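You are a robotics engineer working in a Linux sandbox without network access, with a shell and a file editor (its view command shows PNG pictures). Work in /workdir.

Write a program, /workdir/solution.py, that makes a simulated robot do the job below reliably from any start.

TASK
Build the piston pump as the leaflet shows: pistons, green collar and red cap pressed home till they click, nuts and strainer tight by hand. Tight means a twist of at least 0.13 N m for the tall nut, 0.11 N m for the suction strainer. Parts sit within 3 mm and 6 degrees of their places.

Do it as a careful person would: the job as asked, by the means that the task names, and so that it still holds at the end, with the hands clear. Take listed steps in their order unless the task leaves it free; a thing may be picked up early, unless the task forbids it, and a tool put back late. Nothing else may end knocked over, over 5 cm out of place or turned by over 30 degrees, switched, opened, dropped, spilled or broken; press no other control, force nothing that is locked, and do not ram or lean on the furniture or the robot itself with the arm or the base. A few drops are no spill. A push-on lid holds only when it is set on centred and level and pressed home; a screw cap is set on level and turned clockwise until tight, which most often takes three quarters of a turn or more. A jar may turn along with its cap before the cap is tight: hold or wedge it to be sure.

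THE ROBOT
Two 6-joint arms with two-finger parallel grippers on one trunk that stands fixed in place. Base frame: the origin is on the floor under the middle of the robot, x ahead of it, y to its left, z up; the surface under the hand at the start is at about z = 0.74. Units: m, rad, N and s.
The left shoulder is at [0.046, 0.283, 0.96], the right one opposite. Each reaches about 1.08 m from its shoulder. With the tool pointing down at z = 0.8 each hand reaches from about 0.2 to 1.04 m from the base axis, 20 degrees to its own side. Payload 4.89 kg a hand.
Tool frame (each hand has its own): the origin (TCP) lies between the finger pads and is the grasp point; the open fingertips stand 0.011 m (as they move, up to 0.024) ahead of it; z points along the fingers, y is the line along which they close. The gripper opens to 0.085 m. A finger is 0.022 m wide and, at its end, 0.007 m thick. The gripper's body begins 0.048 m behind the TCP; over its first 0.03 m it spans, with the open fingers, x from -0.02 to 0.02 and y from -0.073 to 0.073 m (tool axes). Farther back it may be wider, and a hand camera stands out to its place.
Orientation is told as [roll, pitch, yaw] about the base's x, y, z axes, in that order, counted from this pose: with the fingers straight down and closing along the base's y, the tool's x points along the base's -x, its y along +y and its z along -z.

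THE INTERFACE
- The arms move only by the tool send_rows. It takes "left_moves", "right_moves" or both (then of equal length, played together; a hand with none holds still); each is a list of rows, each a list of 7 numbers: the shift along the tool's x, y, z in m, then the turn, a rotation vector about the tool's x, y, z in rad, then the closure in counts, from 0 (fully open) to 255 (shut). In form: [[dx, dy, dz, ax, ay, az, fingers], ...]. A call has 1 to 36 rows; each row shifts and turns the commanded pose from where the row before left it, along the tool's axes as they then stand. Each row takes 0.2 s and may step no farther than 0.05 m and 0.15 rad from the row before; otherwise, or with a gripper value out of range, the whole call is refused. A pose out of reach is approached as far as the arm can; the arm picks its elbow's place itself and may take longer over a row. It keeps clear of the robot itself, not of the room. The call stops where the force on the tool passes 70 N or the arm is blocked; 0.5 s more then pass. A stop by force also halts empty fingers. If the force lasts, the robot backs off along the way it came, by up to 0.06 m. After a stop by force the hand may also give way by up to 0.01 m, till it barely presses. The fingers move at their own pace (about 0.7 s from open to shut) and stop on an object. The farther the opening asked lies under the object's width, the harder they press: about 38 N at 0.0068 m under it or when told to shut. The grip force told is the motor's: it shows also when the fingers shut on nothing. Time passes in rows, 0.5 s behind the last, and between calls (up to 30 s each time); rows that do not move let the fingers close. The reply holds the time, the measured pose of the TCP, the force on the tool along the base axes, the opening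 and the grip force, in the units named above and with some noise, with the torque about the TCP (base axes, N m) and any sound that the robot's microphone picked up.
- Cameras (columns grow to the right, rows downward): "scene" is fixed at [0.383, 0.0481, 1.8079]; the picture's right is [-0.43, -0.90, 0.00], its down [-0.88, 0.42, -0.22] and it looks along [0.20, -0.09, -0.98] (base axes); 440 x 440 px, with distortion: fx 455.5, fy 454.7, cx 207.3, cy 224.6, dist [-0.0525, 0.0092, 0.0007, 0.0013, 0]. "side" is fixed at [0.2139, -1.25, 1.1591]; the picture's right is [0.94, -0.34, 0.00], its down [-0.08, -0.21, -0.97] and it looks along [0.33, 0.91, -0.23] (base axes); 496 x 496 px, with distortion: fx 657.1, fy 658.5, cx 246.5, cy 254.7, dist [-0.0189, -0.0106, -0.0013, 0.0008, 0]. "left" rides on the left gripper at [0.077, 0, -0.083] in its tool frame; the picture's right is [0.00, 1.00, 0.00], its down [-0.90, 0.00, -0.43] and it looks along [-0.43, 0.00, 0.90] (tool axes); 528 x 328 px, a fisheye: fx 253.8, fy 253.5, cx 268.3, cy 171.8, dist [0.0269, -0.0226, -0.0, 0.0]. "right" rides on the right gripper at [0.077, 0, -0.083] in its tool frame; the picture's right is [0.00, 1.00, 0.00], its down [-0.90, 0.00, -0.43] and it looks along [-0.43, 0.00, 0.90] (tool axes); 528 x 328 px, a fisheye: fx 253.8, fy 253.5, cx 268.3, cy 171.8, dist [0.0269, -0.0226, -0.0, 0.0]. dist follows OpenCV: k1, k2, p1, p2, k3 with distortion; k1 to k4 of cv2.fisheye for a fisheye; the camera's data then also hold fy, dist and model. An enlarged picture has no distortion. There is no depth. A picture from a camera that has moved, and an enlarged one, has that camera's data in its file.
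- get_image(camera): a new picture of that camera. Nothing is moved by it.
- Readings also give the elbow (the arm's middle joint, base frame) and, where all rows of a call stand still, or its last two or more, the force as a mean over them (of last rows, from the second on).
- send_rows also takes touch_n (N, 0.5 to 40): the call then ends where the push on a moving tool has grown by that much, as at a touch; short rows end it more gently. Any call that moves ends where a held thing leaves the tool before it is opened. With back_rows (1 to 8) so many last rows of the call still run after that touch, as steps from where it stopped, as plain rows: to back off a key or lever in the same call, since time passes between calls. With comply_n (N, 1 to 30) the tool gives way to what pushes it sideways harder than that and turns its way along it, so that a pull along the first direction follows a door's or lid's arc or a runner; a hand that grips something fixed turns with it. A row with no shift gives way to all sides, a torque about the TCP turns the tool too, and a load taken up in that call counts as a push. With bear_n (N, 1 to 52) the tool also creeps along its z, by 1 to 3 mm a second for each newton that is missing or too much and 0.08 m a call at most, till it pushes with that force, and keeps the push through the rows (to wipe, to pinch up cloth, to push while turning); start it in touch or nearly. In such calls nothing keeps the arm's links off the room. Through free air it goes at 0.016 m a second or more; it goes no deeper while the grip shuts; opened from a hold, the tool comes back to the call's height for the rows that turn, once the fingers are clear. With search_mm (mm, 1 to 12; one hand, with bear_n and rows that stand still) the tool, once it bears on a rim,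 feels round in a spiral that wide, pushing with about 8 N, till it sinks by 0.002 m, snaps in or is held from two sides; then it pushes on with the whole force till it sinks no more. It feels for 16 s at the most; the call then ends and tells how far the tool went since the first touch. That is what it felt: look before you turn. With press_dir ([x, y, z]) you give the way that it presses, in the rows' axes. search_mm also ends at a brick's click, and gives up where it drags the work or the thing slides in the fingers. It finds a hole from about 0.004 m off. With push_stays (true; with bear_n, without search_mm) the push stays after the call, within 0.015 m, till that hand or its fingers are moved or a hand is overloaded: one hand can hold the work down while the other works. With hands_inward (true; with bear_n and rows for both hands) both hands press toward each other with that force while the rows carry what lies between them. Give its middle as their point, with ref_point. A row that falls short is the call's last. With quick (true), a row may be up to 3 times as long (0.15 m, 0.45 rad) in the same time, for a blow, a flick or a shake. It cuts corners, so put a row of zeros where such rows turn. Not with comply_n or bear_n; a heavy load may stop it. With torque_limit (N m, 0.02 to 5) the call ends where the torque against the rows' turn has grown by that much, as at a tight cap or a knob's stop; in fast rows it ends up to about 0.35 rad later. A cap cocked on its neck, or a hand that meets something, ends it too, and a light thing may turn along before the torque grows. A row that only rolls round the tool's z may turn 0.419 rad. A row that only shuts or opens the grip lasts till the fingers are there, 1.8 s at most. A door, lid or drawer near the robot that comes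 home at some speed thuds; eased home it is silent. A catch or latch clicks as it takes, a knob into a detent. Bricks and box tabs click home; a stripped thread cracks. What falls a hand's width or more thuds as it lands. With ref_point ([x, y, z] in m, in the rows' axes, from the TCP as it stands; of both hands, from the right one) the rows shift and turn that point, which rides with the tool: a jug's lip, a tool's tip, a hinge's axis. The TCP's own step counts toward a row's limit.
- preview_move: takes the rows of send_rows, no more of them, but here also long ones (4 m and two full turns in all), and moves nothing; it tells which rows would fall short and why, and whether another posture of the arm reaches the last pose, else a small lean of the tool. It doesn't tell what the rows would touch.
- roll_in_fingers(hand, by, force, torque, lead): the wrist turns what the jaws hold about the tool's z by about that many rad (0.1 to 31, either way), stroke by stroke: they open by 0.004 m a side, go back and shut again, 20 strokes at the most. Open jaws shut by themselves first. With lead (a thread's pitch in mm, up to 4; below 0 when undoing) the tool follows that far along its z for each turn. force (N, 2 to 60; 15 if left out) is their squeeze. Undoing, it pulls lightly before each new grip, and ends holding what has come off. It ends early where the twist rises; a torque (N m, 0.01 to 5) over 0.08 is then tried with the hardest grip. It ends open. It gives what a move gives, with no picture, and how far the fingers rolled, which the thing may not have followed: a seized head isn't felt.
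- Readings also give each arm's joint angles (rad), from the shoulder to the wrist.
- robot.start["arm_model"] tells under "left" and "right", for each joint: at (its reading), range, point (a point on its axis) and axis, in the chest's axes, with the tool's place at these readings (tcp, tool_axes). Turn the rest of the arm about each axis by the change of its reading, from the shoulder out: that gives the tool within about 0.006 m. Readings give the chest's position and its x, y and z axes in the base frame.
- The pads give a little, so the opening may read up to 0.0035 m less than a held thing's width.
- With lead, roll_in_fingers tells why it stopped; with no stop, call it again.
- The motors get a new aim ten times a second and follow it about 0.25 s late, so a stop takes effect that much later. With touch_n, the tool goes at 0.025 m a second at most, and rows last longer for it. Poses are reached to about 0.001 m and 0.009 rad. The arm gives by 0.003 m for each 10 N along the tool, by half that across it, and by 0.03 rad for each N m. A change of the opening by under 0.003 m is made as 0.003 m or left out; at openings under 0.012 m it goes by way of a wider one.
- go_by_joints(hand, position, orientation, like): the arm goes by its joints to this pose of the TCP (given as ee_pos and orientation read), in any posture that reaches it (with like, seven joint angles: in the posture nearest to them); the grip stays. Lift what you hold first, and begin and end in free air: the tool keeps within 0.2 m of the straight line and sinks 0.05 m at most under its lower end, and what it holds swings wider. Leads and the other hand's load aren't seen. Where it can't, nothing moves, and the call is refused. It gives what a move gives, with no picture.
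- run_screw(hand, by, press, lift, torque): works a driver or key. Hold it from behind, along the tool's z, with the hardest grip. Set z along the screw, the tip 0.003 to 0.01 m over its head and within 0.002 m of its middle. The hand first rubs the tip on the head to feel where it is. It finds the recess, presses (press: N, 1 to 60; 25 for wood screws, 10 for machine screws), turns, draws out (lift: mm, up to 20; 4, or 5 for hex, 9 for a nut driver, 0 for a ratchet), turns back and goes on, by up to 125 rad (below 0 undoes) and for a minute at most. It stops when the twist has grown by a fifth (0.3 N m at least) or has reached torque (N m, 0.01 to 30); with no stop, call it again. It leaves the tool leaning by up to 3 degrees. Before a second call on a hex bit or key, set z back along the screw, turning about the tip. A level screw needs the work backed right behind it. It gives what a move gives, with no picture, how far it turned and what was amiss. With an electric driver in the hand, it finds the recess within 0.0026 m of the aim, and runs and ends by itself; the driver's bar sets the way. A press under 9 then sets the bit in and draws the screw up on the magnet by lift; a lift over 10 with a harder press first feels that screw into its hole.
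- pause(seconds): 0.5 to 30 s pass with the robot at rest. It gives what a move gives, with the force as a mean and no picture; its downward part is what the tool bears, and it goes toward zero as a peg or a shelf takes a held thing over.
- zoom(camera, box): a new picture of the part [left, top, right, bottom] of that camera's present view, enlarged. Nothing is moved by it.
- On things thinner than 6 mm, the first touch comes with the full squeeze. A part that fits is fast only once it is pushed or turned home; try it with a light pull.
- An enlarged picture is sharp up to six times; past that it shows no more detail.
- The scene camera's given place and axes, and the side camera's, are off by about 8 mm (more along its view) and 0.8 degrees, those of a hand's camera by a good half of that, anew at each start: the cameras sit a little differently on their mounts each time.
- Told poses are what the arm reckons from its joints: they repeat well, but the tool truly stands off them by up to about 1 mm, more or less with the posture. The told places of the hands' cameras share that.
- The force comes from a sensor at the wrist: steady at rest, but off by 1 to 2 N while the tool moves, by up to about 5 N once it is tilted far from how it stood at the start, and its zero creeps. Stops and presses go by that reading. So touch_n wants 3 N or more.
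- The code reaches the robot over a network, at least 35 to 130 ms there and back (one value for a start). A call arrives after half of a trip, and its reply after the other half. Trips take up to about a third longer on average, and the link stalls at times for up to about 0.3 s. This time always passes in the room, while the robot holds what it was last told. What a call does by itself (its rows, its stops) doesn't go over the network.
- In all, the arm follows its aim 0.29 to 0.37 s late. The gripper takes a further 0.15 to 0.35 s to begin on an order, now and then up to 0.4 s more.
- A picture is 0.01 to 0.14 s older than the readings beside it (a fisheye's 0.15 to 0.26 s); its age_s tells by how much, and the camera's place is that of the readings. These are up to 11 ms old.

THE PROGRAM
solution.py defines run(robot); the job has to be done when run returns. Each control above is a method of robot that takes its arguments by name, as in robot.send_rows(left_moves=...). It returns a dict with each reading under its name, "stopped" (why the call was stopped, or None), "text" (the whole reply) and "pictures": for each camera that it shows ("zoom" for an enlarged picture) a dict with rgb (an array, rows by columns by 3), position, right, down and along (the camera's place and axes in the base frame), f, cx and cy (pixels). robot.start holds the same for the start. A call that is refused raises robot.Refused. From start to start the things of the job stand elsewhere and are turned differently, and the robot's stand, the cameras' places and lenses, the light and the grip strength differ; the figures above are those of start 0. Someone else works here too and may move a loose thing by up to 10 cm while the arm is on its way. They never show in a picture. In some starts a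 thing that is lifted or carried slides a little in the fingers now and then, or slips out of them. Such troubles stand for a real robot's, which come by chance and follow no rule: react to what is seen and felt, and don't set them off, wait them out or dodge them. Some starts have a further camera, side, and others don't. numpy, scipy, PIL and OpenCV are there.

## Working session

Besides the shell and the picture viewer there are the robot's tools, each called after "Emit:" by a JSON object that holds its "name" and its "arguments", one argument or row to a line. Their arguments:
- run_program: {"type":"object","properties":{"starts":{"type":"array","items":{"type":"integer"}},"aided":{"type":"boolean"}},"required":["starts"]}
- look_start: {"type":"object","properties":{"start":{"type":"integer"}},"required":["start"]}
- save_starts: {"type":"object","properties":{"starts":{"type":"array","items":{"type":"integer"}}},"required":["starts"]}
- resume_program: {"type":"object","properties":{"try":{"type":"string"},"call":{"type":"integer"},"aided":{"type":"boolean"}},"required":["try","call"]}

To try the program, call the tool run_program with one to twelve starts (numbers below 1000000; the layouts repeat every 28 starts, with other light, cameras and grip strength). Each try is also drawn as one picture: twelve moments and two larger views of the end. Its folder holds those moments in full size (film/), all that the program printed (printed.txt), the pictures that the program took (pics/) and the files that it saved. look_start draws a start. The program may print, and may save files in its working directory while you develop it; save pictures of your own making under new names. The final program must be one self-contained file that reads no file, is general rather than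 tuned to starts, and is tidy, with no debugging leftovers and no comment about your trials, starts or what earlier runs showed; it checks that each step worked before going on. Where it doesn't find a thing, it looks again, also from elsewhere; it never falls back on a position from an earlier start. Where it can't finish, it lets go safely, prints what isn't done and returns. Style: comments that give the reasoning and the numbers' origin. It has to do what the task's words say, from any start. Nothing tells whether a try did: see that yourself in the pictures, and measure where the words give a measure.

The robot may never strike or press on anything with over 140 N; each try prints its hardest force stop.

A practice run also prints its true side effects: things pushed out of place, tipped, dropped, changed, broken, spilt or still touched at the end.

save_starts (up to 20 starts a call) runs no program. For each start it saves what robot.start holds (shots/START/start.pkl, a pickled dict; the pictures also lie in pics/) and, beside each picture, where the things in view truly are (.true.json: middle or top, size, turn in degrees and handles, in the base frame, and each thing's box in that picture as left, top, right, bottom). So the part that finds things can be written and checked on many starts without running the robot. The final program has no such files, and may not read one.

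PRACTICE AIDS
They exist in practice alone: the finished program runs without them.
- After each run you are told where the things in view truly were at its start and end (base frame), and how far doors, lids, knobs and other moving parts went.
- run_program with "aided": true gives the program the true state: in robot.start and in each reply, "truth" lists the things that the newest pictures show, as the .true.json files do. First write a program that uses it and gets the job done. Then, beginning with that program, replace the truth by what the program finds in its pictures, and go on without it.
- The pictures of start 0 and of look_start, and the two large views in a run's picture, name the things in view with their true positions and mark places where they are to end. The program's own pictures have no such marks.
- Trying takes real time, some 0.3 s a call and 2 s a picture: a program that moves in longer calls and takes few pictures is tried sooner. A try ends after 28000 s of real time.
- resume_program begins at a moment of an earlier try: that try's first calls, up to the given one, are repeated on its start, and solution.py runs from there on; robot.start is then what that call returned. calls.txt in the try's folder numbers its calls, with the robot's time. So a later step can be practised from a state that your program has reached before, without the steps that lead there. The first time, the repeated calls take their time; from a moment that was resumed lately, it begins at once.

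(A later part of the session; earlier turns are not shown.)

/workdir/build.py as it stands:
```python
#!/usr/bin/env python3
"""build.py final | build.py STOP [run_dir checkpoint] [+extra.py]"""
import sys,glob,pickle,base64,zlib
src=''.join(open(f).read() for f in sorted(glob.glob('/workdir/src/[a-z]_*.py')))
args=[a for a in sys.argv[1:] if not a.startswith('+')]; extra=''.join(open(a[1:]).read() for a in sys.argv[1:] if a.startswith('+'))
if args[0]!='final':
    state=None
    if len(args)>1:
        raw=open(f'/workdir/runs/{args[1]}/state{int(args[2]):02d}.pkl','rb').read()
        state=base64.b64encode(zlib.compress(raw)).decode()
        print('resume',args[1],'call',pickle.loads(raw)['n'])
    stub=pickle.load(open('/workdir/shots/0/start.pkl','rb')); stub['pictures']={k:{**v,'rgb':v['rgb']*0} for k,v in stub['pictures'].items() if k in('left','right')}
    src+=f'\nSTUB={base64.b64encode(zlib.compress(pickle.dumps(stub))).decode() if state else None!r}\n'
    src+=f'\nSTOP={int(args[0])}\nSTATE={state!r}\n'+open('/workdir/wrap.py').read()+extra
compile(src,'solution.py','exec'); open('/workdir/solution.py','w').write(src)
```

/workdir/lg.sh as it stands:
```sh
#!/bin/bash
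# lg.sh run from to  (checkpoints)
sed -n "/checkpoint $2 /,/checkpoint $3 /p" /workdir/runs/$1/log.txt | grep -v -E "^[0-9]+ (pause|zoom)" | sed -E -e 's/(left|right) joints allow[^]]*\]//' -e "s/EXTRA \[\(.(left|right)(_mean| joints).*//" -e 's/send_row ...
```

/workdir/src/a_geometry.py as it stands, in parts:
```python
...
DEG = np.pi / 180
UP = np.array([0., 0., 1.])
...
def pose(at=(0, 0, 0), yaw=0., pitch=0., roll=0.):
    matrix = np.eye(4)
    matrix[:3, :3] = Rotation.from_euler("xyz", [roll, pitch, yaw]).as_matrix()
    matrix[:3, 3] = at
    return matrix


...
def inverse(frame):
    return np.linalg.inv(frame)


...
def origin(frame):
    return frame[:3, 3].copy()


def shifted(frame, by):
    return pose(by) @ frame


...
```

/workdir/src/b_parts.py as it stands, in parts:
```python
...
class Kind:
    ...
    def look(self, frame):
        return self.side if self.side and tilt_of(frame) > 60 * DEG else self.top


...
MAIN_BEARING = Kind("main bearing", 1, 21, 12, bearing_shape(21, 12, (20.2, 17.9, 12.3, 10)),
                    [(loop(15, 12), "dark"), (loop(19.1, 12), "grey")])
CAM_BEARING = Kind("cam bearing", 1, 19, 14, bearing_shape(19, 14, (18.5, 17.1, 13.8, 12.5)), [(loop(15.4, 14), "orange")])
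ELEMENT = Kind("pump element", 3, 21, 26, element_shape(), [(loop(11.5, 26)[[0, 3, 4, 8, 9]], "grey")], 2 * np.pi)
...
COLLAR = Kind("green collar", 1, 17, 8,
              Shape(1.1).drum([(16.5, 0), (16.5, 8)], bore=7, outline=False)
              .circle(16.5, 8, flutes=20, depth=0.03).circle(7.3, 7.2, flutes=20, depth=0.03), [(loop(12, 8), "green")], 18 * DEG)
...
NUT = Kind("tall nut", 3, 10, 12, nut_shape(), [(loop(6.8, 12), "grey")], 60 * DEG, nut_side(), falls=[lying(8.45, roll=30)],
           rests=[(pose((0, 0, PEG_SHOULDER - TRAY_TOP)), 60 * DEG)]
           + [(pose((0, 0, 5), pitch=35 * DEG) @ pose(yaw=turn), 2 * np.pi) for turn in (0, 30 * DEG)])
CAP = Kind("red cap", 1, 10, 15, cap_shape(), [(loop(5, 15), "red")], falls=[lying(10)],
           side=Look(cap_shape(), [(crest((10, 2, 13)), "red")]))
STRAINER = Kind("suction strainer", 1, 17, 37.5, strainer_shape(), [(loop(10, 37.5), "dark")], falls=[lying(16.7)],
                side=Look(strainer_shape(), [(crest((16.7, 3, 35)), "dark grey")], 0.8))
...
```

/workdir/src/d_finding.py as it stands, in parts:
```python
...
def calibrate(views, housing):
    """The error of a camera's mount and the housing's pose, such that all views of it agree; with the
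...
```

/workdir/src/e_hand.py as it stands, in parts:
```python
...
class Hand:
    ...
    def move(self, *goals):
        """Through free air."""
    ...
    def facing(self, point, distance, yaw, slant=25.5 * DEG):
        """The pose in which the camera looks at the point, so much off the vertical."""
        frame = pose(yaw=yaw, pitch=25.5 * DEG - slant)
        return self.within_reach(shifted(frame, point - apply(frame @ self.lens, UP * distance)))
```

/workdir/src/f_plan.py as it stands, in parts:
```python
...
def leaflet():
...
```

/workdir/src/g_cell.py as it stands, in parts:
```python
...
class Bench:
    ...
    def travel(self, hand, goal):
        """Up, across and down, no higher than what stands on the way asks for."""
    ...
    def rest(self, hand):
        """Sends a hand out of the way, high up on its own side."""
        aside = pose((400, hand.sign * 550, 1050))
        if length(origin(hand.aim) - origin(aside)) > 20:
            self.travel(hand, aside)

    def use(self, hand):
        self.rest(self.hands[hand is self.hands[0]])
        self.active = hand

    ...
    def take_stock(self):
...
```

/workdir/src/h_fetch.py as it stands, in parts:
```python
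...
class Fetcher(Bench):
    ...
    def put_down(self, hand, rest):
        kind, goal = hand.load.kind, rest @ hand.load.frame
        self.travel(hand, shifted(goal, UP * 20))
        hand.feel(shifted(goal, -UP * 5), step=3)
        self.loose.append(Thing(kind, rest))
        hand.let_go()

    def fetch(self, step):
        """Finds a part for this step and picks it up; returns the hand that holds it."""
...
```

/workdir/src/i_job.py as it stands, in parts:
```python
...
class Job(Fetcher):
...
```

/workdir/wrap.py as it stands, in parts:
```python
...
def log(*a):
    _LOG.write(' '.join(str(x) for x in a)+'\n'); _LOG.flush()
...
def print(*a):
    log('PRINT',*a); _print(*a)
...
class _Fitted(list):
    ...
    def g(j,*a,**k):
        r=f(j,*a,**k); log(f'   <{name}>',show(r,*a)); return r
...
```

```bash
cd /workdir && for f in runs/0{1,2}*/log.txt; do grep -B4 "left the tool" $f | grep -v EXTRA_ | grep -E "<grasp>|left the tool|c=255" | cut -c1-110 | sed "s|^|$(basename $(dirname $f)) |" | uniq; grep -o "stopped in row [0-9]* ([a-z]* hand): the held" $f | uniq; done 2>/dev/null | head -80
```

```text
016_start0 209  left=30 c=237 | t364 at[ 37.  173.3 142.9 -46.8 -16.    0.3] err[ 36.5 171.5  51.1] F[-0.6  0.7  0.5] Tq[
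016_start0 PRINT the left arm did not get where it was sent: stopped in row 15 (left hand): the held thing left the tool;
016_start0 <run_path>.Trouble: the left arm did not get where it was sent: stopped in row 15 (left hand): the held thing 
stopped in row 15 (left hand): the held
023_start29 165  right=1 c=255 | t302 at[ -2.6 240.1  34.9  -5.8   0.    0. ] err[ 0.5 -0.5 -0.8] F[0.7 0.1 0.1] Tq[-0.04 
023_start29    <grasp> ('pump element', array([ -6.59,   0.  , -34.91,  -0.04,  -0.  ,  -0.  ]))
023_start29 166  right=11 c=255 | t304 at[ 11.8 258.2 145.2  -3.1  10.1  -0.1] err[-13.3 -17.8  38.4] F[0.2 0.2 0.1] Tq[0.
stopped in row 7 (right hand): the held
024_start0 95  left=1 c=255 | t180 at[ 35.1 169.9  35.8   4.6   0.    0.2] err[ 0.4 -0.5 -0. ] F[-0.8  0.4  1.5] Tq[-0.04
024_start0    <grasp> ('pump element', array([ -6.37,  -0.11, -35.74,  -0.01,  -0.  ,  -0.17]))
024_start0 96  left=12 c=255 | t181 at[ 35.3 168.9 147.1   4.6  -0.1   0.2] err[-21.7 168.9  53.3] F[ 0.  -0.1  0.9] Tq[0
stopped in row 5 (left hand): the held
024_start39 143  right=1 c=255 | t262 at[ 25.1 333.7  35.5 123.5  -0.1  -0.1] err[-0.7 -0.2 -0.1] F[-0.6 -0.4  0.3] Tq[ 0.
024_start39    <grasp> ('pump element', array([ -0.26,   0.  , -35.38, -90.1 ,  -0.  ,  -0.06]))
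024_start39 144  right=34 c=255 | t266 at[  3.1 169.7 146.4  56.8  -0.1   0.1] err[ 28.  213.9  53. ] F[0.5 0.5 0.2] Tq[-0
024_start39 262  right=1 c=255 | t476 at[-185.6  -34.6   70.3 -173.8    0.2    0.1] err[-0.  -0.  -0.2] F[-0.3 -0.3  0.5] 
024_start39    <grasp> ('camshaft', array([  0.12,  -0.21, -70.2 , -90.13,  -0.17,   0.11]))
024_start39 263  right=36 c=255 | t478 at[-185.5  -34.7  177.7 -173.8    0.2    0. ] err[-185.6  -34.7   60.5] F[-0.2 -0.1
024_start39 839  right=17 c=255 | t1734 at[ 46.4   0.  144.6 172.    0.2   0.2] err[-0.5  0.   1.7] F[-2.4  0.4 -3.7] Tq[-
024_start39 840  right=3 c=255 | t1736 at[ 46.4   0.  144.5 172.    0.2   0.2] err[ 0.  -0.  -0.1] F[-2.1  0.5 -4. ] Tq[-0
024_start39 841  right=1 c=255 | t1736 at[ 46.8   0.3 143.1 172.   -0.1   0.3] err[-0.1  0.3  0.2] F[-4.3  0.1 -3.9] Tq[-0
024_start39 842  right=34 c=255 | t1741 at[112.8   2.5 163.8  77.7   0.    0. ] err[-42.2  -1.4  98.9] F[-1.1  1.2  0.1] T
stopped in row 17 (right hand): the held
stopped in row 4 (right hand): the held
stopped in row 18 (right hand): the held
026_start49 99  left=1 c=255 | t190 at[-13.7 312.7  27.    0.2   0.1   0.1] err[ 0.5  0.2 -0.4] F[-0.1 -1.4  1. ] Tq[ 0.19
026_start49    <grasp> ('main bearing', array([ -0.43,  -0.05, -26.93,  -0.29,  -0.12,  -0.11]))
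026_start49 100  left=18 c=255 | t192 at[ -9.7 217.4 142.4   0.2  -0.1   0.2] err[ -9.6 217.5  73.5] F[ 0.7 -0.6 -0.1] Tq[
026_start49 114  left=1 c=255 | t210 at[-14.3 280.6  26.9   0.2   0.    0. ] err[-0.4 -0.3 -0.5] F[ 0.4 -0.9  1.1] Tq[0.13
026_start49    <grasp> ('main bearing', array([  0.26,  -0.05, -26.84,  -0.  ,   0.  ,  -0.11]))
026_start49 115  left=17 c=255 | t213 at[ -5.7 106.9 143.4   0.2   0.2   0.1] err[ -5.2 106.9  74.6] F[0.2 0.1 0.4] Tq[-0.
026_start49 419  left=1 c=255 | t718 at[ 78.5 189.1  34.5   0.  -17.2  -0.2] err[-0.1  0.3 -0.6] F[-0.9 -1.1  0.9] Tq[ 0.1
026_start49 420  left=6 touch_n=10 c=255 | t720 at[ 61.9 188.6  34.4   0.  -17.3  -0.1] err[ 0.3 -0.2  0.2] F[ 0.2 -0.7  0
026_start49    <grasp> ('sprung piston', array([   3.75,   -0.07,  -19.65, -179.08,   76.1 , -179.11]))
026_start49 421  left=29 c=255 | t721 at[ 60.9 188.  143.6  -0.4 -17.1   0.1] err[ 60.2 185.8  52.4] F[-0.6 -0.6  0. ] Tq[
026_start49 487  right=1 c=255 | t839 at[-179.2    4.2   31.5   29.7   -0.     0.1] err[-0.2  0.7  0.6] F[-0.2  0.7  0.1] 
026_start49    <grasp> ('cam bearing', array([  0.02,  -0.06, -31.15, -29.79,  -0.06,  -0.1 ]))
026_start49 488  right=11 c=255 | t841 at[-139.8    3.1  143.4   23.5    0.1   -0. ] err[-139.8    4.8   23.3] F[-0.4  0.4
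stopped in row 9 (left hand): the held
stopped in row 10 (left hand): the held
stopped in row 5 (left hand): the held
stopped in row 6 (right hand): the held
```

```bash
cd /workdir && W=230 ./lg.sh 026_start49 6 7 | head -50; W=200 ./lg.sh 026_start32 16 17 | head -50
```

```text
==== checkpoint 6 call 407 real 594s
408 left=26 c=255 | t702 at[-25.9 0.2 167.5 0.4 -0.2 -0.] err[0.3 -0. -0.2] F[0.2 -1.4 -0.1] Tq[0.2 0.01 -0.04] w0.0 f28.9 
409 left=1 c=0 | t704 at[-25.9 0.2 167.4 0.4 -0.2 -0.] err[0.1 -0. -0.2] F[0.1 -1.3 -0.1] Tq[0.19 0. -0.04] w85.2 f0.0 
 housing moved [-0.89 0.39 -0.01]
 <plan> ('sprung piston', 'left', array([-0.16, -17. , 0.]), None)
412 left=10 c=0 | t708 at[108.2 234.6 183.1 -0.1 0.2 0.1] err[0.4 -0.2 0.4] F[-0.3 -1.6 0.3] Tq[0.21 -0.05 -0.01] w85.2 f0.0 
 fit@414 piston rack scan 0.89 q 0.95 in housing [107.7 234.8 -0. -0. -0. -0.] in hand [0.3 -0.2 -183. 0. -0.2 -0.2]
 <plan> ('sprung piston', 'left', array([-0.18, -17. , 0.]), None)
415 left=1 c=189 | t712 at[107.8 234.4 183. -0.1 0.2 0.2] err[-0.1 -0.3 0.2] F[-0.2 -0.8 0.3] Tq[0.11 -0.05 -0.02] w22.0 f0.0 
416 left=7 c=189 | t714 at[73.9 189. 51.6 -0.1 -16.9 0.2] err[0.3 0.2 0.1] F[-0.8 -0.7 0.6] Tq[0.1 -0.07 0.02] w22.0 f0.0 
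417 left=1 c=189 | t715 at[73.8 189.1 51.5 -0.1 -16.9 0.2] err[0.2 0.3 -0.] F[-0.6 -0.8 0.6] Tq[0.1 -0.05 0.02] w22.0 f0.0 
418 left=6 touch_n=5.0 c=189 | t716 at[78.2 189.2 34.5 -0.1 -16.9 0.2] err[-0.4 0.4 -0.6] F[-0.7 -1.3 1.] Tq[0.18 -0.05 0.05] w22.0 f0.1 
419 left=1 c=255 | t718 at[78.5 189.1 34.5 0. -17.2 -0.2] err[-0.1 0.3 -0.6] F[-0.9 -1.1 0.9] Tq[0.18 -0.1 0.02] w14.0 f35.6 
420 left=6 touch_n=10 c=255 | t720 at[61.9 188.6 34.4 0. -17.3 -0.1] err[0.3 -0.2 0.2] F[0.2 -0.7 0.2] Tq[0.12 0.03 0.01] w14.0 f35.5 
 <grasp> ('sprung piston', array([3.75, -0.07, -19.65, -179.08, 76.1 , -179.11]))
421 left=29 c=255 | t721 at[60.9 188. 143.6 -0.4 -17.1 0.1] err[60.2 185.8 52.4] F[-0.6 -0.6 0.] Tq[0.09 -0.05 0.] w0.0 f29.0 || stopped in row 5: the held thing left the tool EXTRA [('stopped in row 5 (left hand)', 'the held thin
PRINT Attempt 1: the sprung piston is not in the fingers as it should be.
422 left=3 c=255 | t722 at[60.9 187.9 143.6 -0.5 -17. 0.2] err[0. -0.1 0.] F[-0.1 -0.7 0.4] Tq[0.11 0.02 0.01] w0.0 f29.5 
423 left=6 c=255 | t724 at[52.2 187.7 320.1 -0.1 -0.2 -0.2] err[-0.7 -0.2 0.1] F[-0.6 -0.7 0.4] Tq[0.1 -0.09 -0.03] w0.0 f28.9 
424 left=1 c=0 | t726 at[52.9 187.8 320.1 -0.1 -0.1 -0.2] err[0.7 0.1 0.] F[-0.6 -0.8 0.4] Tq[0.11 -0.09 -0.02] w85.2 f0.0 
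 <survey> (array([61., 188.]), [('sprung piston', 0.85, array([82., 192., 7.]), 91)])
 <plan> ('sprung piston', 'left', array([3.37, -13. , -0.]), None)
427 left=8 c=0 | t730 at[80.7 193.1 94.3 3.8 0.4 0.2] err[-0.6 1.4 0.3] F[-0.1 -0.7 1.3] Tq[0.1 -0.02 -0.02] w85.2 f0.1 
 fit@429 sprung piston scan 0.51 q 0.83 in housing [68.4 191.8 7. -173.9 89. -180.] in hand [-11.6 -0.8 -87.5 -155.7 89.3 -158.]
 <plan> ('sprung piston', 'left', array([5.94, -13. , -0.]), None)
430 left=1 c=189 | t734 at[80.8 192.8 94.3 3.8 0.4 0.2] err[-0.2 0.4 0.2] F[-0.4 -0.8 0.8] Tq[0.12 -0.06 -0.02] w21.6 f0.1 
431 left=9 c=189 | t736 at[57.8 191.1 42.8 6. -12.9 -0.] err[0.7 0.5 0.2] F[-0.8 -0.7 0.7] Tq[0.11 -0.09 0.01] w21.6 f0.0 
432 left=1 c=189 | t737 at[57.7 191. 42.7 6. -12.9 -0.] err[0.6 0.4 0.1] F[-0.7 -0.5 0.5] Tq[0.08 -0.08 0.] w21.6 f0.1 
433 left=6 touch_n=5.0 c=189 | t739 at[60.6 191.4 25.7 6. -12.9 -0.] err[-0.3 0.4 -0.2] F[-0.6 -0.7 1.5] Tq[0.09 -0.06 0.01] w21.6 f0.0 
434 left=1 c=255 | t740 at[60.6 191.5 25.6 6. -12.9 -0.] err[-0.3 0.5 -0.3] F[-0.5 -0.5 1.1] Tq[0.07 -0.05 0.] w14.0 f35.3 
 <grasp> ('sprung piston', array([3.47, 0.01, -19.98, -180. , 76.11, 179.97]))
435 left=29 c=255 | t746 at[1.2 2.2 91. -119.7 -13.7 -0.1] err[0.2 0.3 -0.6] F[-0.5 -0.6 0.4] Tq[0.08 -0.09 -0.02] w14.0 f36.2 
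436 left=1 c=255 | t747 at[1.2 2.1 65.6 -120.2 -13.8 0.1] err[0.2 0.2 -1.] F[-0.4 -0.1 0.4] Tq[0.02 -0.07 -0.02] w14.0 f35.7 
437 left=1 c=255 | t748 at[1.2 2.3 65.4 -120.2 -13.8 0.1] err[0.2 0.4 -1.2] F[-0.3 0.1 0.1] Tq[-0.01 -0.07 -0.02] w14.0 f36.0 
438 left=1 c=255 | t749 at[1.1 2.7 66.3 -120.2 -13.8 0.1] err[0.1 0.8 -0.3] F[-0.6 -0.4 0.] Tq[0.06 -0.09 -0.02] w14.0 f35.5 
439 left=12 touch_n=7 c=255 | t752 at[-6.6 -12.2 66.5 -119.7 -13.6 0.2] err[0.8 0.6 -0.1] F[2.3 1.1 -0.2] Tq[0.2 -0.11 0.01] w14.0 f35.6 
 <insert> ('sprung piston', 0.9)
440 left=1 c=192 | t754 at[-7.4 -12.8 66.5 -119.7 -14.1 0.] err[-0. 0. -0.1] F[-0.6 0.2 0.9] Tq[0.01 -0.1 -0.02] w20.8 f0.1 
441 left=1 c=192 | t754 at[-5.5 -8.7 83.2 -119.7 -14.1 0.1] err[-0.2 0.5 -0.2] F[-0.7 -0.3 0.3] Tq[0.06 -0.11 -0.01] w20.8 f0.0 
442 left=2 c=192 | t756 at[-3.1 -5.9 85.9 -119.8 -4.9 -0.2] err[0.1 -0.3 0.8] F[-0.6 -0.9 0.3] Tq[0.13 -0.09 -0.04] w20.8 f0.1 
443 left=1 c=255 | t757 at[-2.6 -6.3 85.9 -119.8 -4.8 -0.1] err[0.6 -0.6 0.6] F[0.2 -1. 0.2] Tq[0.14 0.01 -0.04] w0.0 f29.1 
444 left=7 touch_n=5.0 c=255 | t759 at[-2.9 -6.2 67.2 -119.8 -4.8 -0.1] err[0.3 -0.6 0.1] F[-0.3 -1.1 1.] Tq[0.16 -0.08 -0.01] w0.0 f29.0 
445 left=14 touch_n=25 c=255 | t762 at[-4.9 -9.9 68.3 -119.9 -3.9 -0.3] err[8.5 13.4 1.2] F[1.1 1.5 0.1] Tq[0.21 -0.09 -0.02] w0.0 f26.3 || heard: snap / stopped in row 12: TOUCH EXTRA [('heard', 'snap'), ('stopped in row 12 (left
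446 left=1 c=255 | t763 at[-4.3 -6.2 65.8 -119.9 -6.1 0.3] err[-1.1 -0.6 -1.3] F[-0.7 -1. 0.2] Tq[0.15 -0.12 -0.02] w0.0 f28.8 
 <tamp> ('sprung piston', 0.4, 'snap')
==== checkpoint 7 call 446 real 645s
==== checkpoint 16 call 453 real 743s
454 right=27 c=183 | t803 at[-26.4 -0.1 167.6 -0.4 -0.3 0.1] err[-0.2 -0.3 -0.1] F[0.5 0.1 -0.7] Tq[-0.02 0.06 0.01] w24.4 f0.1 
455 right=1 c=0 | t804 at[-26.3 -0.1 167.6 -0.4 -0.3 0.1] err[0. -0.2 -0.1] F[0.5 0. -0.6] Tq[-0.01 0.06 0.] w85.2 f0.1 
 housing moved [0.07 -0.11 0.04]
 <plan> ('tall nut', 'right', array([-5.72, 0. , 0.]), array([-106.49, -294.97, 0. , -150.57, -0. , 0.]))
458 right=10 c=0 | t809 at[-50.1 -261.2 115.9 -6.1 0. -0.2] err[0.3 0.5 0.6] F[0.9 0.3 -0.1] Tq[-0.05 0.11 0.02] w85.2 f0.1 
 fit@460 tall nut scan 0.86 q 0.56 in housing [-51.5 -261.8 16. -29.5 -0. -0.] in hand [-1.6 -0.4 -100. -23.4 0.2 0.1]
 fit@460 tall nut scan 0.84 q 0.42 in housing [-54.3 -261.8 24. -30. -0. -0.] in hand [-4.5 -0.7 -92. -23.9 0.2 0.1]
 fit@460 tall nut scan 0.83 q 0.62 in housing [-47.7 -265.3 21. 146.2 34.8 -0.8] in hand [2.5 -3.5 -95. 152.2 34.7 -0.9]
 fit@460 tall nut scan 0.87 q 0.79 in housing [-46.5 -261.7 21. -143.9 30.3 20.4] in hand [3.3 0.2 -95. -137.9 30.3 20.2]
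 fit@460 tall nut scan 0.44 q 0.47 in housing [-45.9 -268.1 24.4 178.3 60. 90.] in hand [4.6 -6.1 -91.6 -175.9 59.9 89.6]
 <plan> ('tall nut', 'right', array([0.3, 0. , -0.]), array([-106.49, -294.97, 0. , -150.57, -0. , 0.]))
461 right=1 c=180 | t813 at[-49.9 -261.2 116. -6.1 -0.1 -0.2] err[0.4 0.3 0.5] F[1. 0. -0.2] Tq[-0.03 0.12 0.02] w25.6 f0.1 
462 right=2 c=180 | t814 at[-49.6 -261.2 66.2 -0.4 -0.1 0.3] err[0.3 0.4 0.5] F[0. 0.6 0.8] Tq[-0.09 0. 0.02] w25.6 f0.0 
465 right=8 touch_n=5.0 c=180 | t818 at[-49.3 -261.1 44.4 -0.4 -0.1 0.2] err[0.6 0.5 0.1] F[1.1 0. 0.5] Tq[-0.03 0.15 0.02] w25.6 f0.0 
466 right=1 c=255 | t820 at[-49.3 -261. 44.4 -0.4 0.1 -0.2] err[0.6 0.6 0.1] F[0.7 1. 0.2] Tq[-0.17 0.1 0.02] w19.6 f29.7 
 <grasp> ('tall nut', array([2.85, -0.09, -23.36, -143.39, 30.08, 20.55]))
467 right=15 c=255 | t824 at[-95.2 -295.2 40.3 -1.3 35.9 0.1] err[-0.1 0.1 -0.3] F[0.3 0.6 0.5] Tq[-0.07 0.02 0.18] w19.6 f30.0 
468 right=9 touch_n=5.0 c=255 | t826 at[-95. -295.3 26.2 -1.4 35.9 0.1] err[0.1 -0. 10.6] F[0.4 0.4 1.] Tq[-0.02 0.03 0.14] w19.6 f30.0 || stopped in row 7: TOUCH EXTRA [('stopped in row 7 (right hand
469 right=1 c=183 | t827 at[-95.1 -295.3 26.2 -1.9 35.9 0.1] err[-0.1 0. 0.] F[0.2 0.5 0.6] Tq[-0.05 0.01 0.16] w24.4 f0.1 
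470 right=1 c=183 | t828 at[-82.4 -294.7 43.6 -1.9 35.8 0.1] err[0.1 0.9 0.1] F[0.5 0.1 0.2] Tq[-0.03 0.09 0.12] w24.4 f0.0 
 <plan> ('tall nut', 'right', array([-30., 0., 0.]), None)
471 right=17 c=183 | t832 at[-106. -295.5 92.1 -30.1 -0.1 -0.1] err[0.5 -0.5 0.1] F[0.1 0.5 1.] Tq[-0.08 0.01 0.01] w24.4 f0.1 
472 right=1 c=0 | t834 at[-106.1 -295.5 91.7 -30.1 -0.1 -0.1] err[0.2 -0.3 -0.4] F[0.6 -0.2 0.4] Tq[0.02 0.08 0.02] w85.2 f0.1 
 fit@474 tall nut scan 0.91 q 0.85 in housing [-108.7 -294.8 -0. 28.6 0. -0.] in hand [-2.8 -0.5 -91.8 58.7 -0. 0.2]
 fit@474 tall nut scan 0.88 q 0.41 in housing [-112.4 -293.1 8. 25.5 0. -0.] in hand [-6.8 -0.9 -83.8 55.7 -0. 0.2]
 fit@474 tall nut scan 0.81 q 0.42 in housing [-104.7 -298.4 5. 142.4 35.6 0.7] in hand [2.5 -1.7 -86.8 172.4 35.5 0.6]
 fit@474 tall nut scan 0.83 q 0.41 in housing [-104.3 -292.6 5. -134.6 29.9 19.3] in hand [-0. 3.6 -86.8 -104.5 30. 19.1]
 fit@474 tall nut scan 0.26 q 0.30 in housing [-106.8 -301. 8.5 177.5 60. 90.] in hand [2. -4.9 -83.3 -152.6 60. 89.7]
 <plan> ('tall nut', 'right', array([-30.82, 0. , -0.]), None)
475 right=1 c=180 | t838 at[-106.1 -295.5 91.8 -30.1 -0.1 -0.1] err[0.2 -0.3 -0.3] F[0.6 0.2 0.4] Tq[-0.04 0.08 0.02] w24.8 f0.0 
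476 right=2 c=180 | t840 at[-109.2 -294.9 42. -31.3 -0.1 -0.1] err[-0.5 -0.2 -0.4] F[-0.1 0. -0.1] Tq[-0.02 -0.02 0.02] w24.8 f0.0 
479 right=5 touch_n=5.0 c=180 | t843 at[-108.7 -295.1 27.9 -31.3 -0.1 -0.1] err[-0. -0.4 -0.5] F[0.8 0.1 0.4] Tq[-0.02 0.1 0.02] w24.8 f0.0 
480 right=1 c=255 | t844 at[-108.8 -295. 27.9 -31.3 -0.1 -0.1] err[-0.1 -0.3 -0.5] F[0.7 -0.1 0.4] Tq[0. 0.1 0.02] w16.8 f29.9 
 <grasp> ('tall nut', array([-0.23, 0.06, -27.89, 59.89, -0.04, 0.16]))
481 right=36 c=255 | t852 at[-56.8 -26.6 146.8 162. -0.4 -0.2] err[-2.7 -15.2 11.9] F[0.3 0.4 -0.6] Tq[-0.06 0.02 0.01] w16.8 f29.8 
482 right=6 c=255 | t854 at[-54.4 -12.2 135.6 172.2 -0.4 -0.1] err[-0.4 -0.8 0.7] F[1.1 0.3 0.6] Tq[-0.05 0.14 0.01] w16.8 f30.2 
 held@484 tall nut kept 0.78 
 <measure> [-0.23 0.06 -27.89 59.89 -0.04 0.16]
485 right=1 c=255 | t856 at[-54.1 -12. 130.1 172.2 -0.4 -0.1] err[-0.1 -0.6 0.2] F[0.5 0.6 -0.4] Tq[-0.1 0.07 0.02] w16.8 f30.1 
486 right=11 touch_n=7 c=255 | t858 at[-53. -11.3 123.5 172.2 -0.3 -0.1] err[0.9 0.1 9.6] F[0.6 0.7 1.] Tq[-0.09 0.07 0.02] w16.8 f29.9 || stopped in row 6: TOUCH EXTRA [('stopped in row 6 (right hand
487 right=36 torque_limit=0.15 c=255 | t866 at[-53.7 -10.9 122.3 -115.7 -0.1 0.2] err[-0. -0.2 1.2] F[5.1 3.5 -0.5] Tq[0. 0.06 0.04] w17.3 f30.1 
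488 right=5 touch_n=6 c=255 | t868 at[-53.6 -10.9 122.3 -115.7 -0.1 0.2] err[0.1 -0.2 -5.8] F[1. 0.9 0.2] Tq[0. 0.04 0.02] w17.3 f29.5 || stopped in row 4: TOUCH EXTRA [('stopped in row 4 (right hand)
 <start_thread> True
 <insert> ('tall nut', 9.6)
489 right=15 c=213 | t873 at[-53.3 -11.4 123.1 124.4 -0.1 -0.1] err[0.5 0.1 0.8] F[3.4 2.5 1.6] Tq[-0.07 -0.02 0.] w16.8 f17.2 
490 right=12 torque_limit=0.15 c=213 | t876 at[-53.7 -10.8 122.2 -137.6 -0. -0.1] err[0.1 0.7 -0.1] F[3.8 2.5 0.2] Tq[0.03 -0.09 0.02] w16.8 f17.6 
491 right=1 c=183 | t878 at[-53.6 -10.8 122.2 -137.6 0.1 -0.1] err[0.2 0.7 -0.1] F[0.3 0.3 -0.2] Tq[-0.06 0.04 0.01] w24.4 f0.1 
492 right=1 c=183 | t879 at[-54.7 -12.5 137.3 -137.6 0.1 -0.1] err[-0.8 -1. 0.4] F[0.5 -0.3 -0.5] Tq[0.02 0.08 -0.01] w24.4 f0.1 
==== checkpoint 17 call 492 real 855s
```

```bash
cd /workdir && cat t18.py; ls runs/*/truth.pkl; cat mont.py
```

```text
exec(open('/workdir/dev.py').read())
import sys
T=pickle.load(open('/workdir/runs/023_start33/truth.pkl','rb'))
cases=[('023_start33',n,NAMED[ts[0]['name']],np.array(ts[0]['centre'])*1e3) for n,ts in T.items() if len(ts)==1 and ts[0]['name'] not in('pump element','cam bearing')]
cases+=[('022_start11',n,PISTON,np.array([404,-53,747.])) for n in (261,264,311,314,320,323)]
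ims=[]
for run,n,k,c in cases:
    v=load(run,n); t0=time.time(); t=locate(v,k,c,0,10)
    print(n,k.name,None if t is None else (round(t.quality,2),t.middle-c,round(tilt_of(t.frame)/DEG),round(np.arctan2(t.frame[1,2],t.frame[0,2])/DEG),v.painted(t.frame,k.look(t.frame).patches)),round(time.time()-t0,1))
    im=over(v,k.look(t.frame).shape,t.frame) if t else v.rgb.astype(np.uint8)[...,::-1].copy()
    u=v.project(c).astype(int); h=130 if k is not CAMSHAFT else 220
    im=cv2.resize(cv2.getRectSubPix(im,(2*h,2*h),tuple(map(float,u))),(300,300)); cv2.putText(im,str(n),(5,18),0,.6,(255,255,255),1); ims.append(im)
while len(ims)%5: ims.append(ims[0]*0)
cv2.imwrite('/workdir/v/a.png',np.vstack([np.hstack(ims[i:i+5]) for i in range(0,len(ims),5)]))
runs/023_start33/truth.pkl
import sys, cv2, numpy as np
def mont(files, out, cols, scale=1.0, labels=None):
    ims=[cv2.imread(f) if isinstance(f,str) else f for f in files]
    ims=[cv2.resize(i,None,fx=scale,fy=scale,interpolation=cv2.INTER_CUBIC if scale>1 else cv2.INTER_AREA) for i in ims]
    h=max(i.shape[0] for i in ims); w=max(i.shape[1] for i in ims)
    rows=(len(ims)+cols-1)//cols
    M=np.zeros((rows*h,cols*w,3),np.uint8)
    for k,i in enumerate(ims):
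        M[k//cols*h:k//cols*h+i.shape[0],k%cols*w:k%cols*w+i.shape[1]]=i
        if labels: cv2.putText(M,str(labels[k]),(k%cols*w+3,k//cols*h+14),0,0.5,(0,255,255),1)
    cv2.imwrite(out,M)
if __name__=='__main__':
    mont(sys.argv[4:],sys.argv[1],int(sys.argv[2]),float(sys.argv[3]),[f.split('/')[-1] for f in sys.argv[4:]])
```

```bash
cd /workdir && cat > x_under.py <<'E'

def _build(j):
    j.calibrate(); j.take_stock(); st={}
    for s in leaflet(): st.setdefault(s.kind,s)
    L,R=j.hands; j.use(R); j.hands=[L,R]
    picks=Fetcher.picks; Fetcher.picks=lambda j,t,h:[w for w in picks(j,t,h) if w[1] is R]
    j.nearest_hand=lambda f:R
    for kind in (ELEMENT,CAP,STRAINER,COLLAR,MAIN_BEARING,CAM_BEARING,NUT):
        try:
            hand=j.fetch(st[kind]); g=hand.load; back=hand.aim@inverse(g.frame)
            goal=pose((480,-60,930),-90*DEG,70*DEG); j.travel(R,shifted(hand.aim,UP*150)); R.move(goal)
            f=R.pose@inverse(g.frame)
            for sl in (75,45):
                L.move(L.facing(origin(f),230,-90*DEG,sl*DEG)); v=L.look(origin(f),70); pickle.dump((kind.name,f),open(f'fits/{v.n:04d}.fit','wb')); log('UNDER',kind.name,v.n)
            j.rest(L); R.move(shifted(back@g.frame,UP*150)); j.put_down(R,back)
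        except Trouble as t: print(kind.name,t)
Job.build=_build
E
./build.py 18 +x_under.py
```

```text
(no output)
```

Emit:
{"name": "run_program", "arguments": {
  "starts": [32]
}}

```text
start 32: the program ran to its end; ended at 522 s after 239 calls; force stops 0; side effects: none; picture: runs/027_start32/film.png
truly, at the start (base frame, m): main bearing middle [0.492, 0.131, 0.746], turned 145.0 degrees; camshaft middle [0.375, 0.01, 0.772], turned -11.0 degrees; cam bearing middle [0.46, -0.006, 0.747], turned 2.0 degrees; pump element middle [0.661, 0.08, 0.753], turned -165.0 degrees; transfer tube middle [0.492, -0.323, 0.755], turned -1.0 degrees; pump element middle [0.559, 0.123, 0.753], turned 169.0 degrees; transfer tube middle [0.488, -0.208, 0.755], turned 89.0 degrees; pump element middle [0.505, 0.215, 0.753], turned -147.0 degrees; transfer tube middle [0.722, -0.178, 0.755], turned 100.0 degrees; collector ring middle [0.621, -0.515, 0.755], turned -126.0 degrees; sprung piston middle [0.685, 0.216, 0.758], turned -90.0 degrees; tall nut middle [0.614, -0.273, 0.762], turned -93.0 degrees; sprung piston middle [0.685, 0.17, 0.758], turned -90.0 degrees; tall nut middle [0.605, -0.314, 0.762], turned -73.0 degrees; sprung piston middle [0.685, 0.124, 0.758], turned -90.0 degrees; tall nut middle [0.538, -0.327, 0.766], turned -89.0 degrees
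truly, at the end (base frame, m): main bearing middle [0.492, 0.131, 0.746], turned 146.0 degrees; camshaft middle [0.375, 0.01, 0.772], turned -11.0 degrees; cam bearing middle [0.461, -0.005, 0.747], turned 2.0 degrees; pump element middle [0.661, 0.08, 0.753], turned -165.0 degrees; transfer tube middle [0.492, -0.323, 0.755], turned -1.0 degrees; pump element middle [0.559, 0.123, 0.753], turned 169.0 degrees; transfer tube middle [0.488, -0.208, 0.755], turned 89.0 degrees; pump element middle [0.505, 0.215, 0.753], turned -147.0 degrees; transfer tube middle [0.722, -0.178, 0.755], turned 100.0 degrees; collector ring middle [0.621, -0.515, 0.755], turned -126.0 degrees; sprung piston middle [0.685, 0.216, 0.758], turned -90.0 degrees; tall nut middle [0.614, -0.273, 0.762], turned -93.0 degrees; sprung piston middle [0.685, 0.17, 0.758], turned -90.0 degrees; tall nut middle [0.605, -0.314, 0.762], turned -74.0 degrees; sprung piston middle [0.685, 0.124, 0.758], turned -90.0 degrees; tall nut middle [0.538, -0.327, 0.766], turned -89.0 degrees
Not done: main bearing, pump element, pump element, pump element, sprung piston, sprung piston, sprung piston, camshaft, cam bearing, green collar, transfer tube, transfer tube, transfer tube, collector ring, tall nut, tall nut, tall nut, red cap, suction strainer.
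fitted 0 calls 239 real 456
```

```bash
cd /workdir && n=$(grep UNDER runs/027_start32/log.txt | awk '{printf "runs/027_start32/fits/%04d.jpg ", $NF}') && python3 mont.py v/a.png 5 0.65 $n && echo $n
```

```text
runs/027_start32/fits/0079.jpg runs/027_start32/fits/0082.jpg runs/027_start32/fits/0103.jpg runs/027_start32/fits/0106.jpg runs/027_start32/fits/0127.jpg runs/027_start32/fits/0130.jpg runs/027_start32/fits/0152.jpg runs/027_start32/fits/0155.jpg runs/027_start32/fits/0180.jpg runs/027_start32/fits/0183.jpg runs/027_start32/fits/0204.jpg runs/027_start32/fits/0207.jpg runs/027_start32/fits/0228.jpg runs/027_start32/fits/0231.jpg
```

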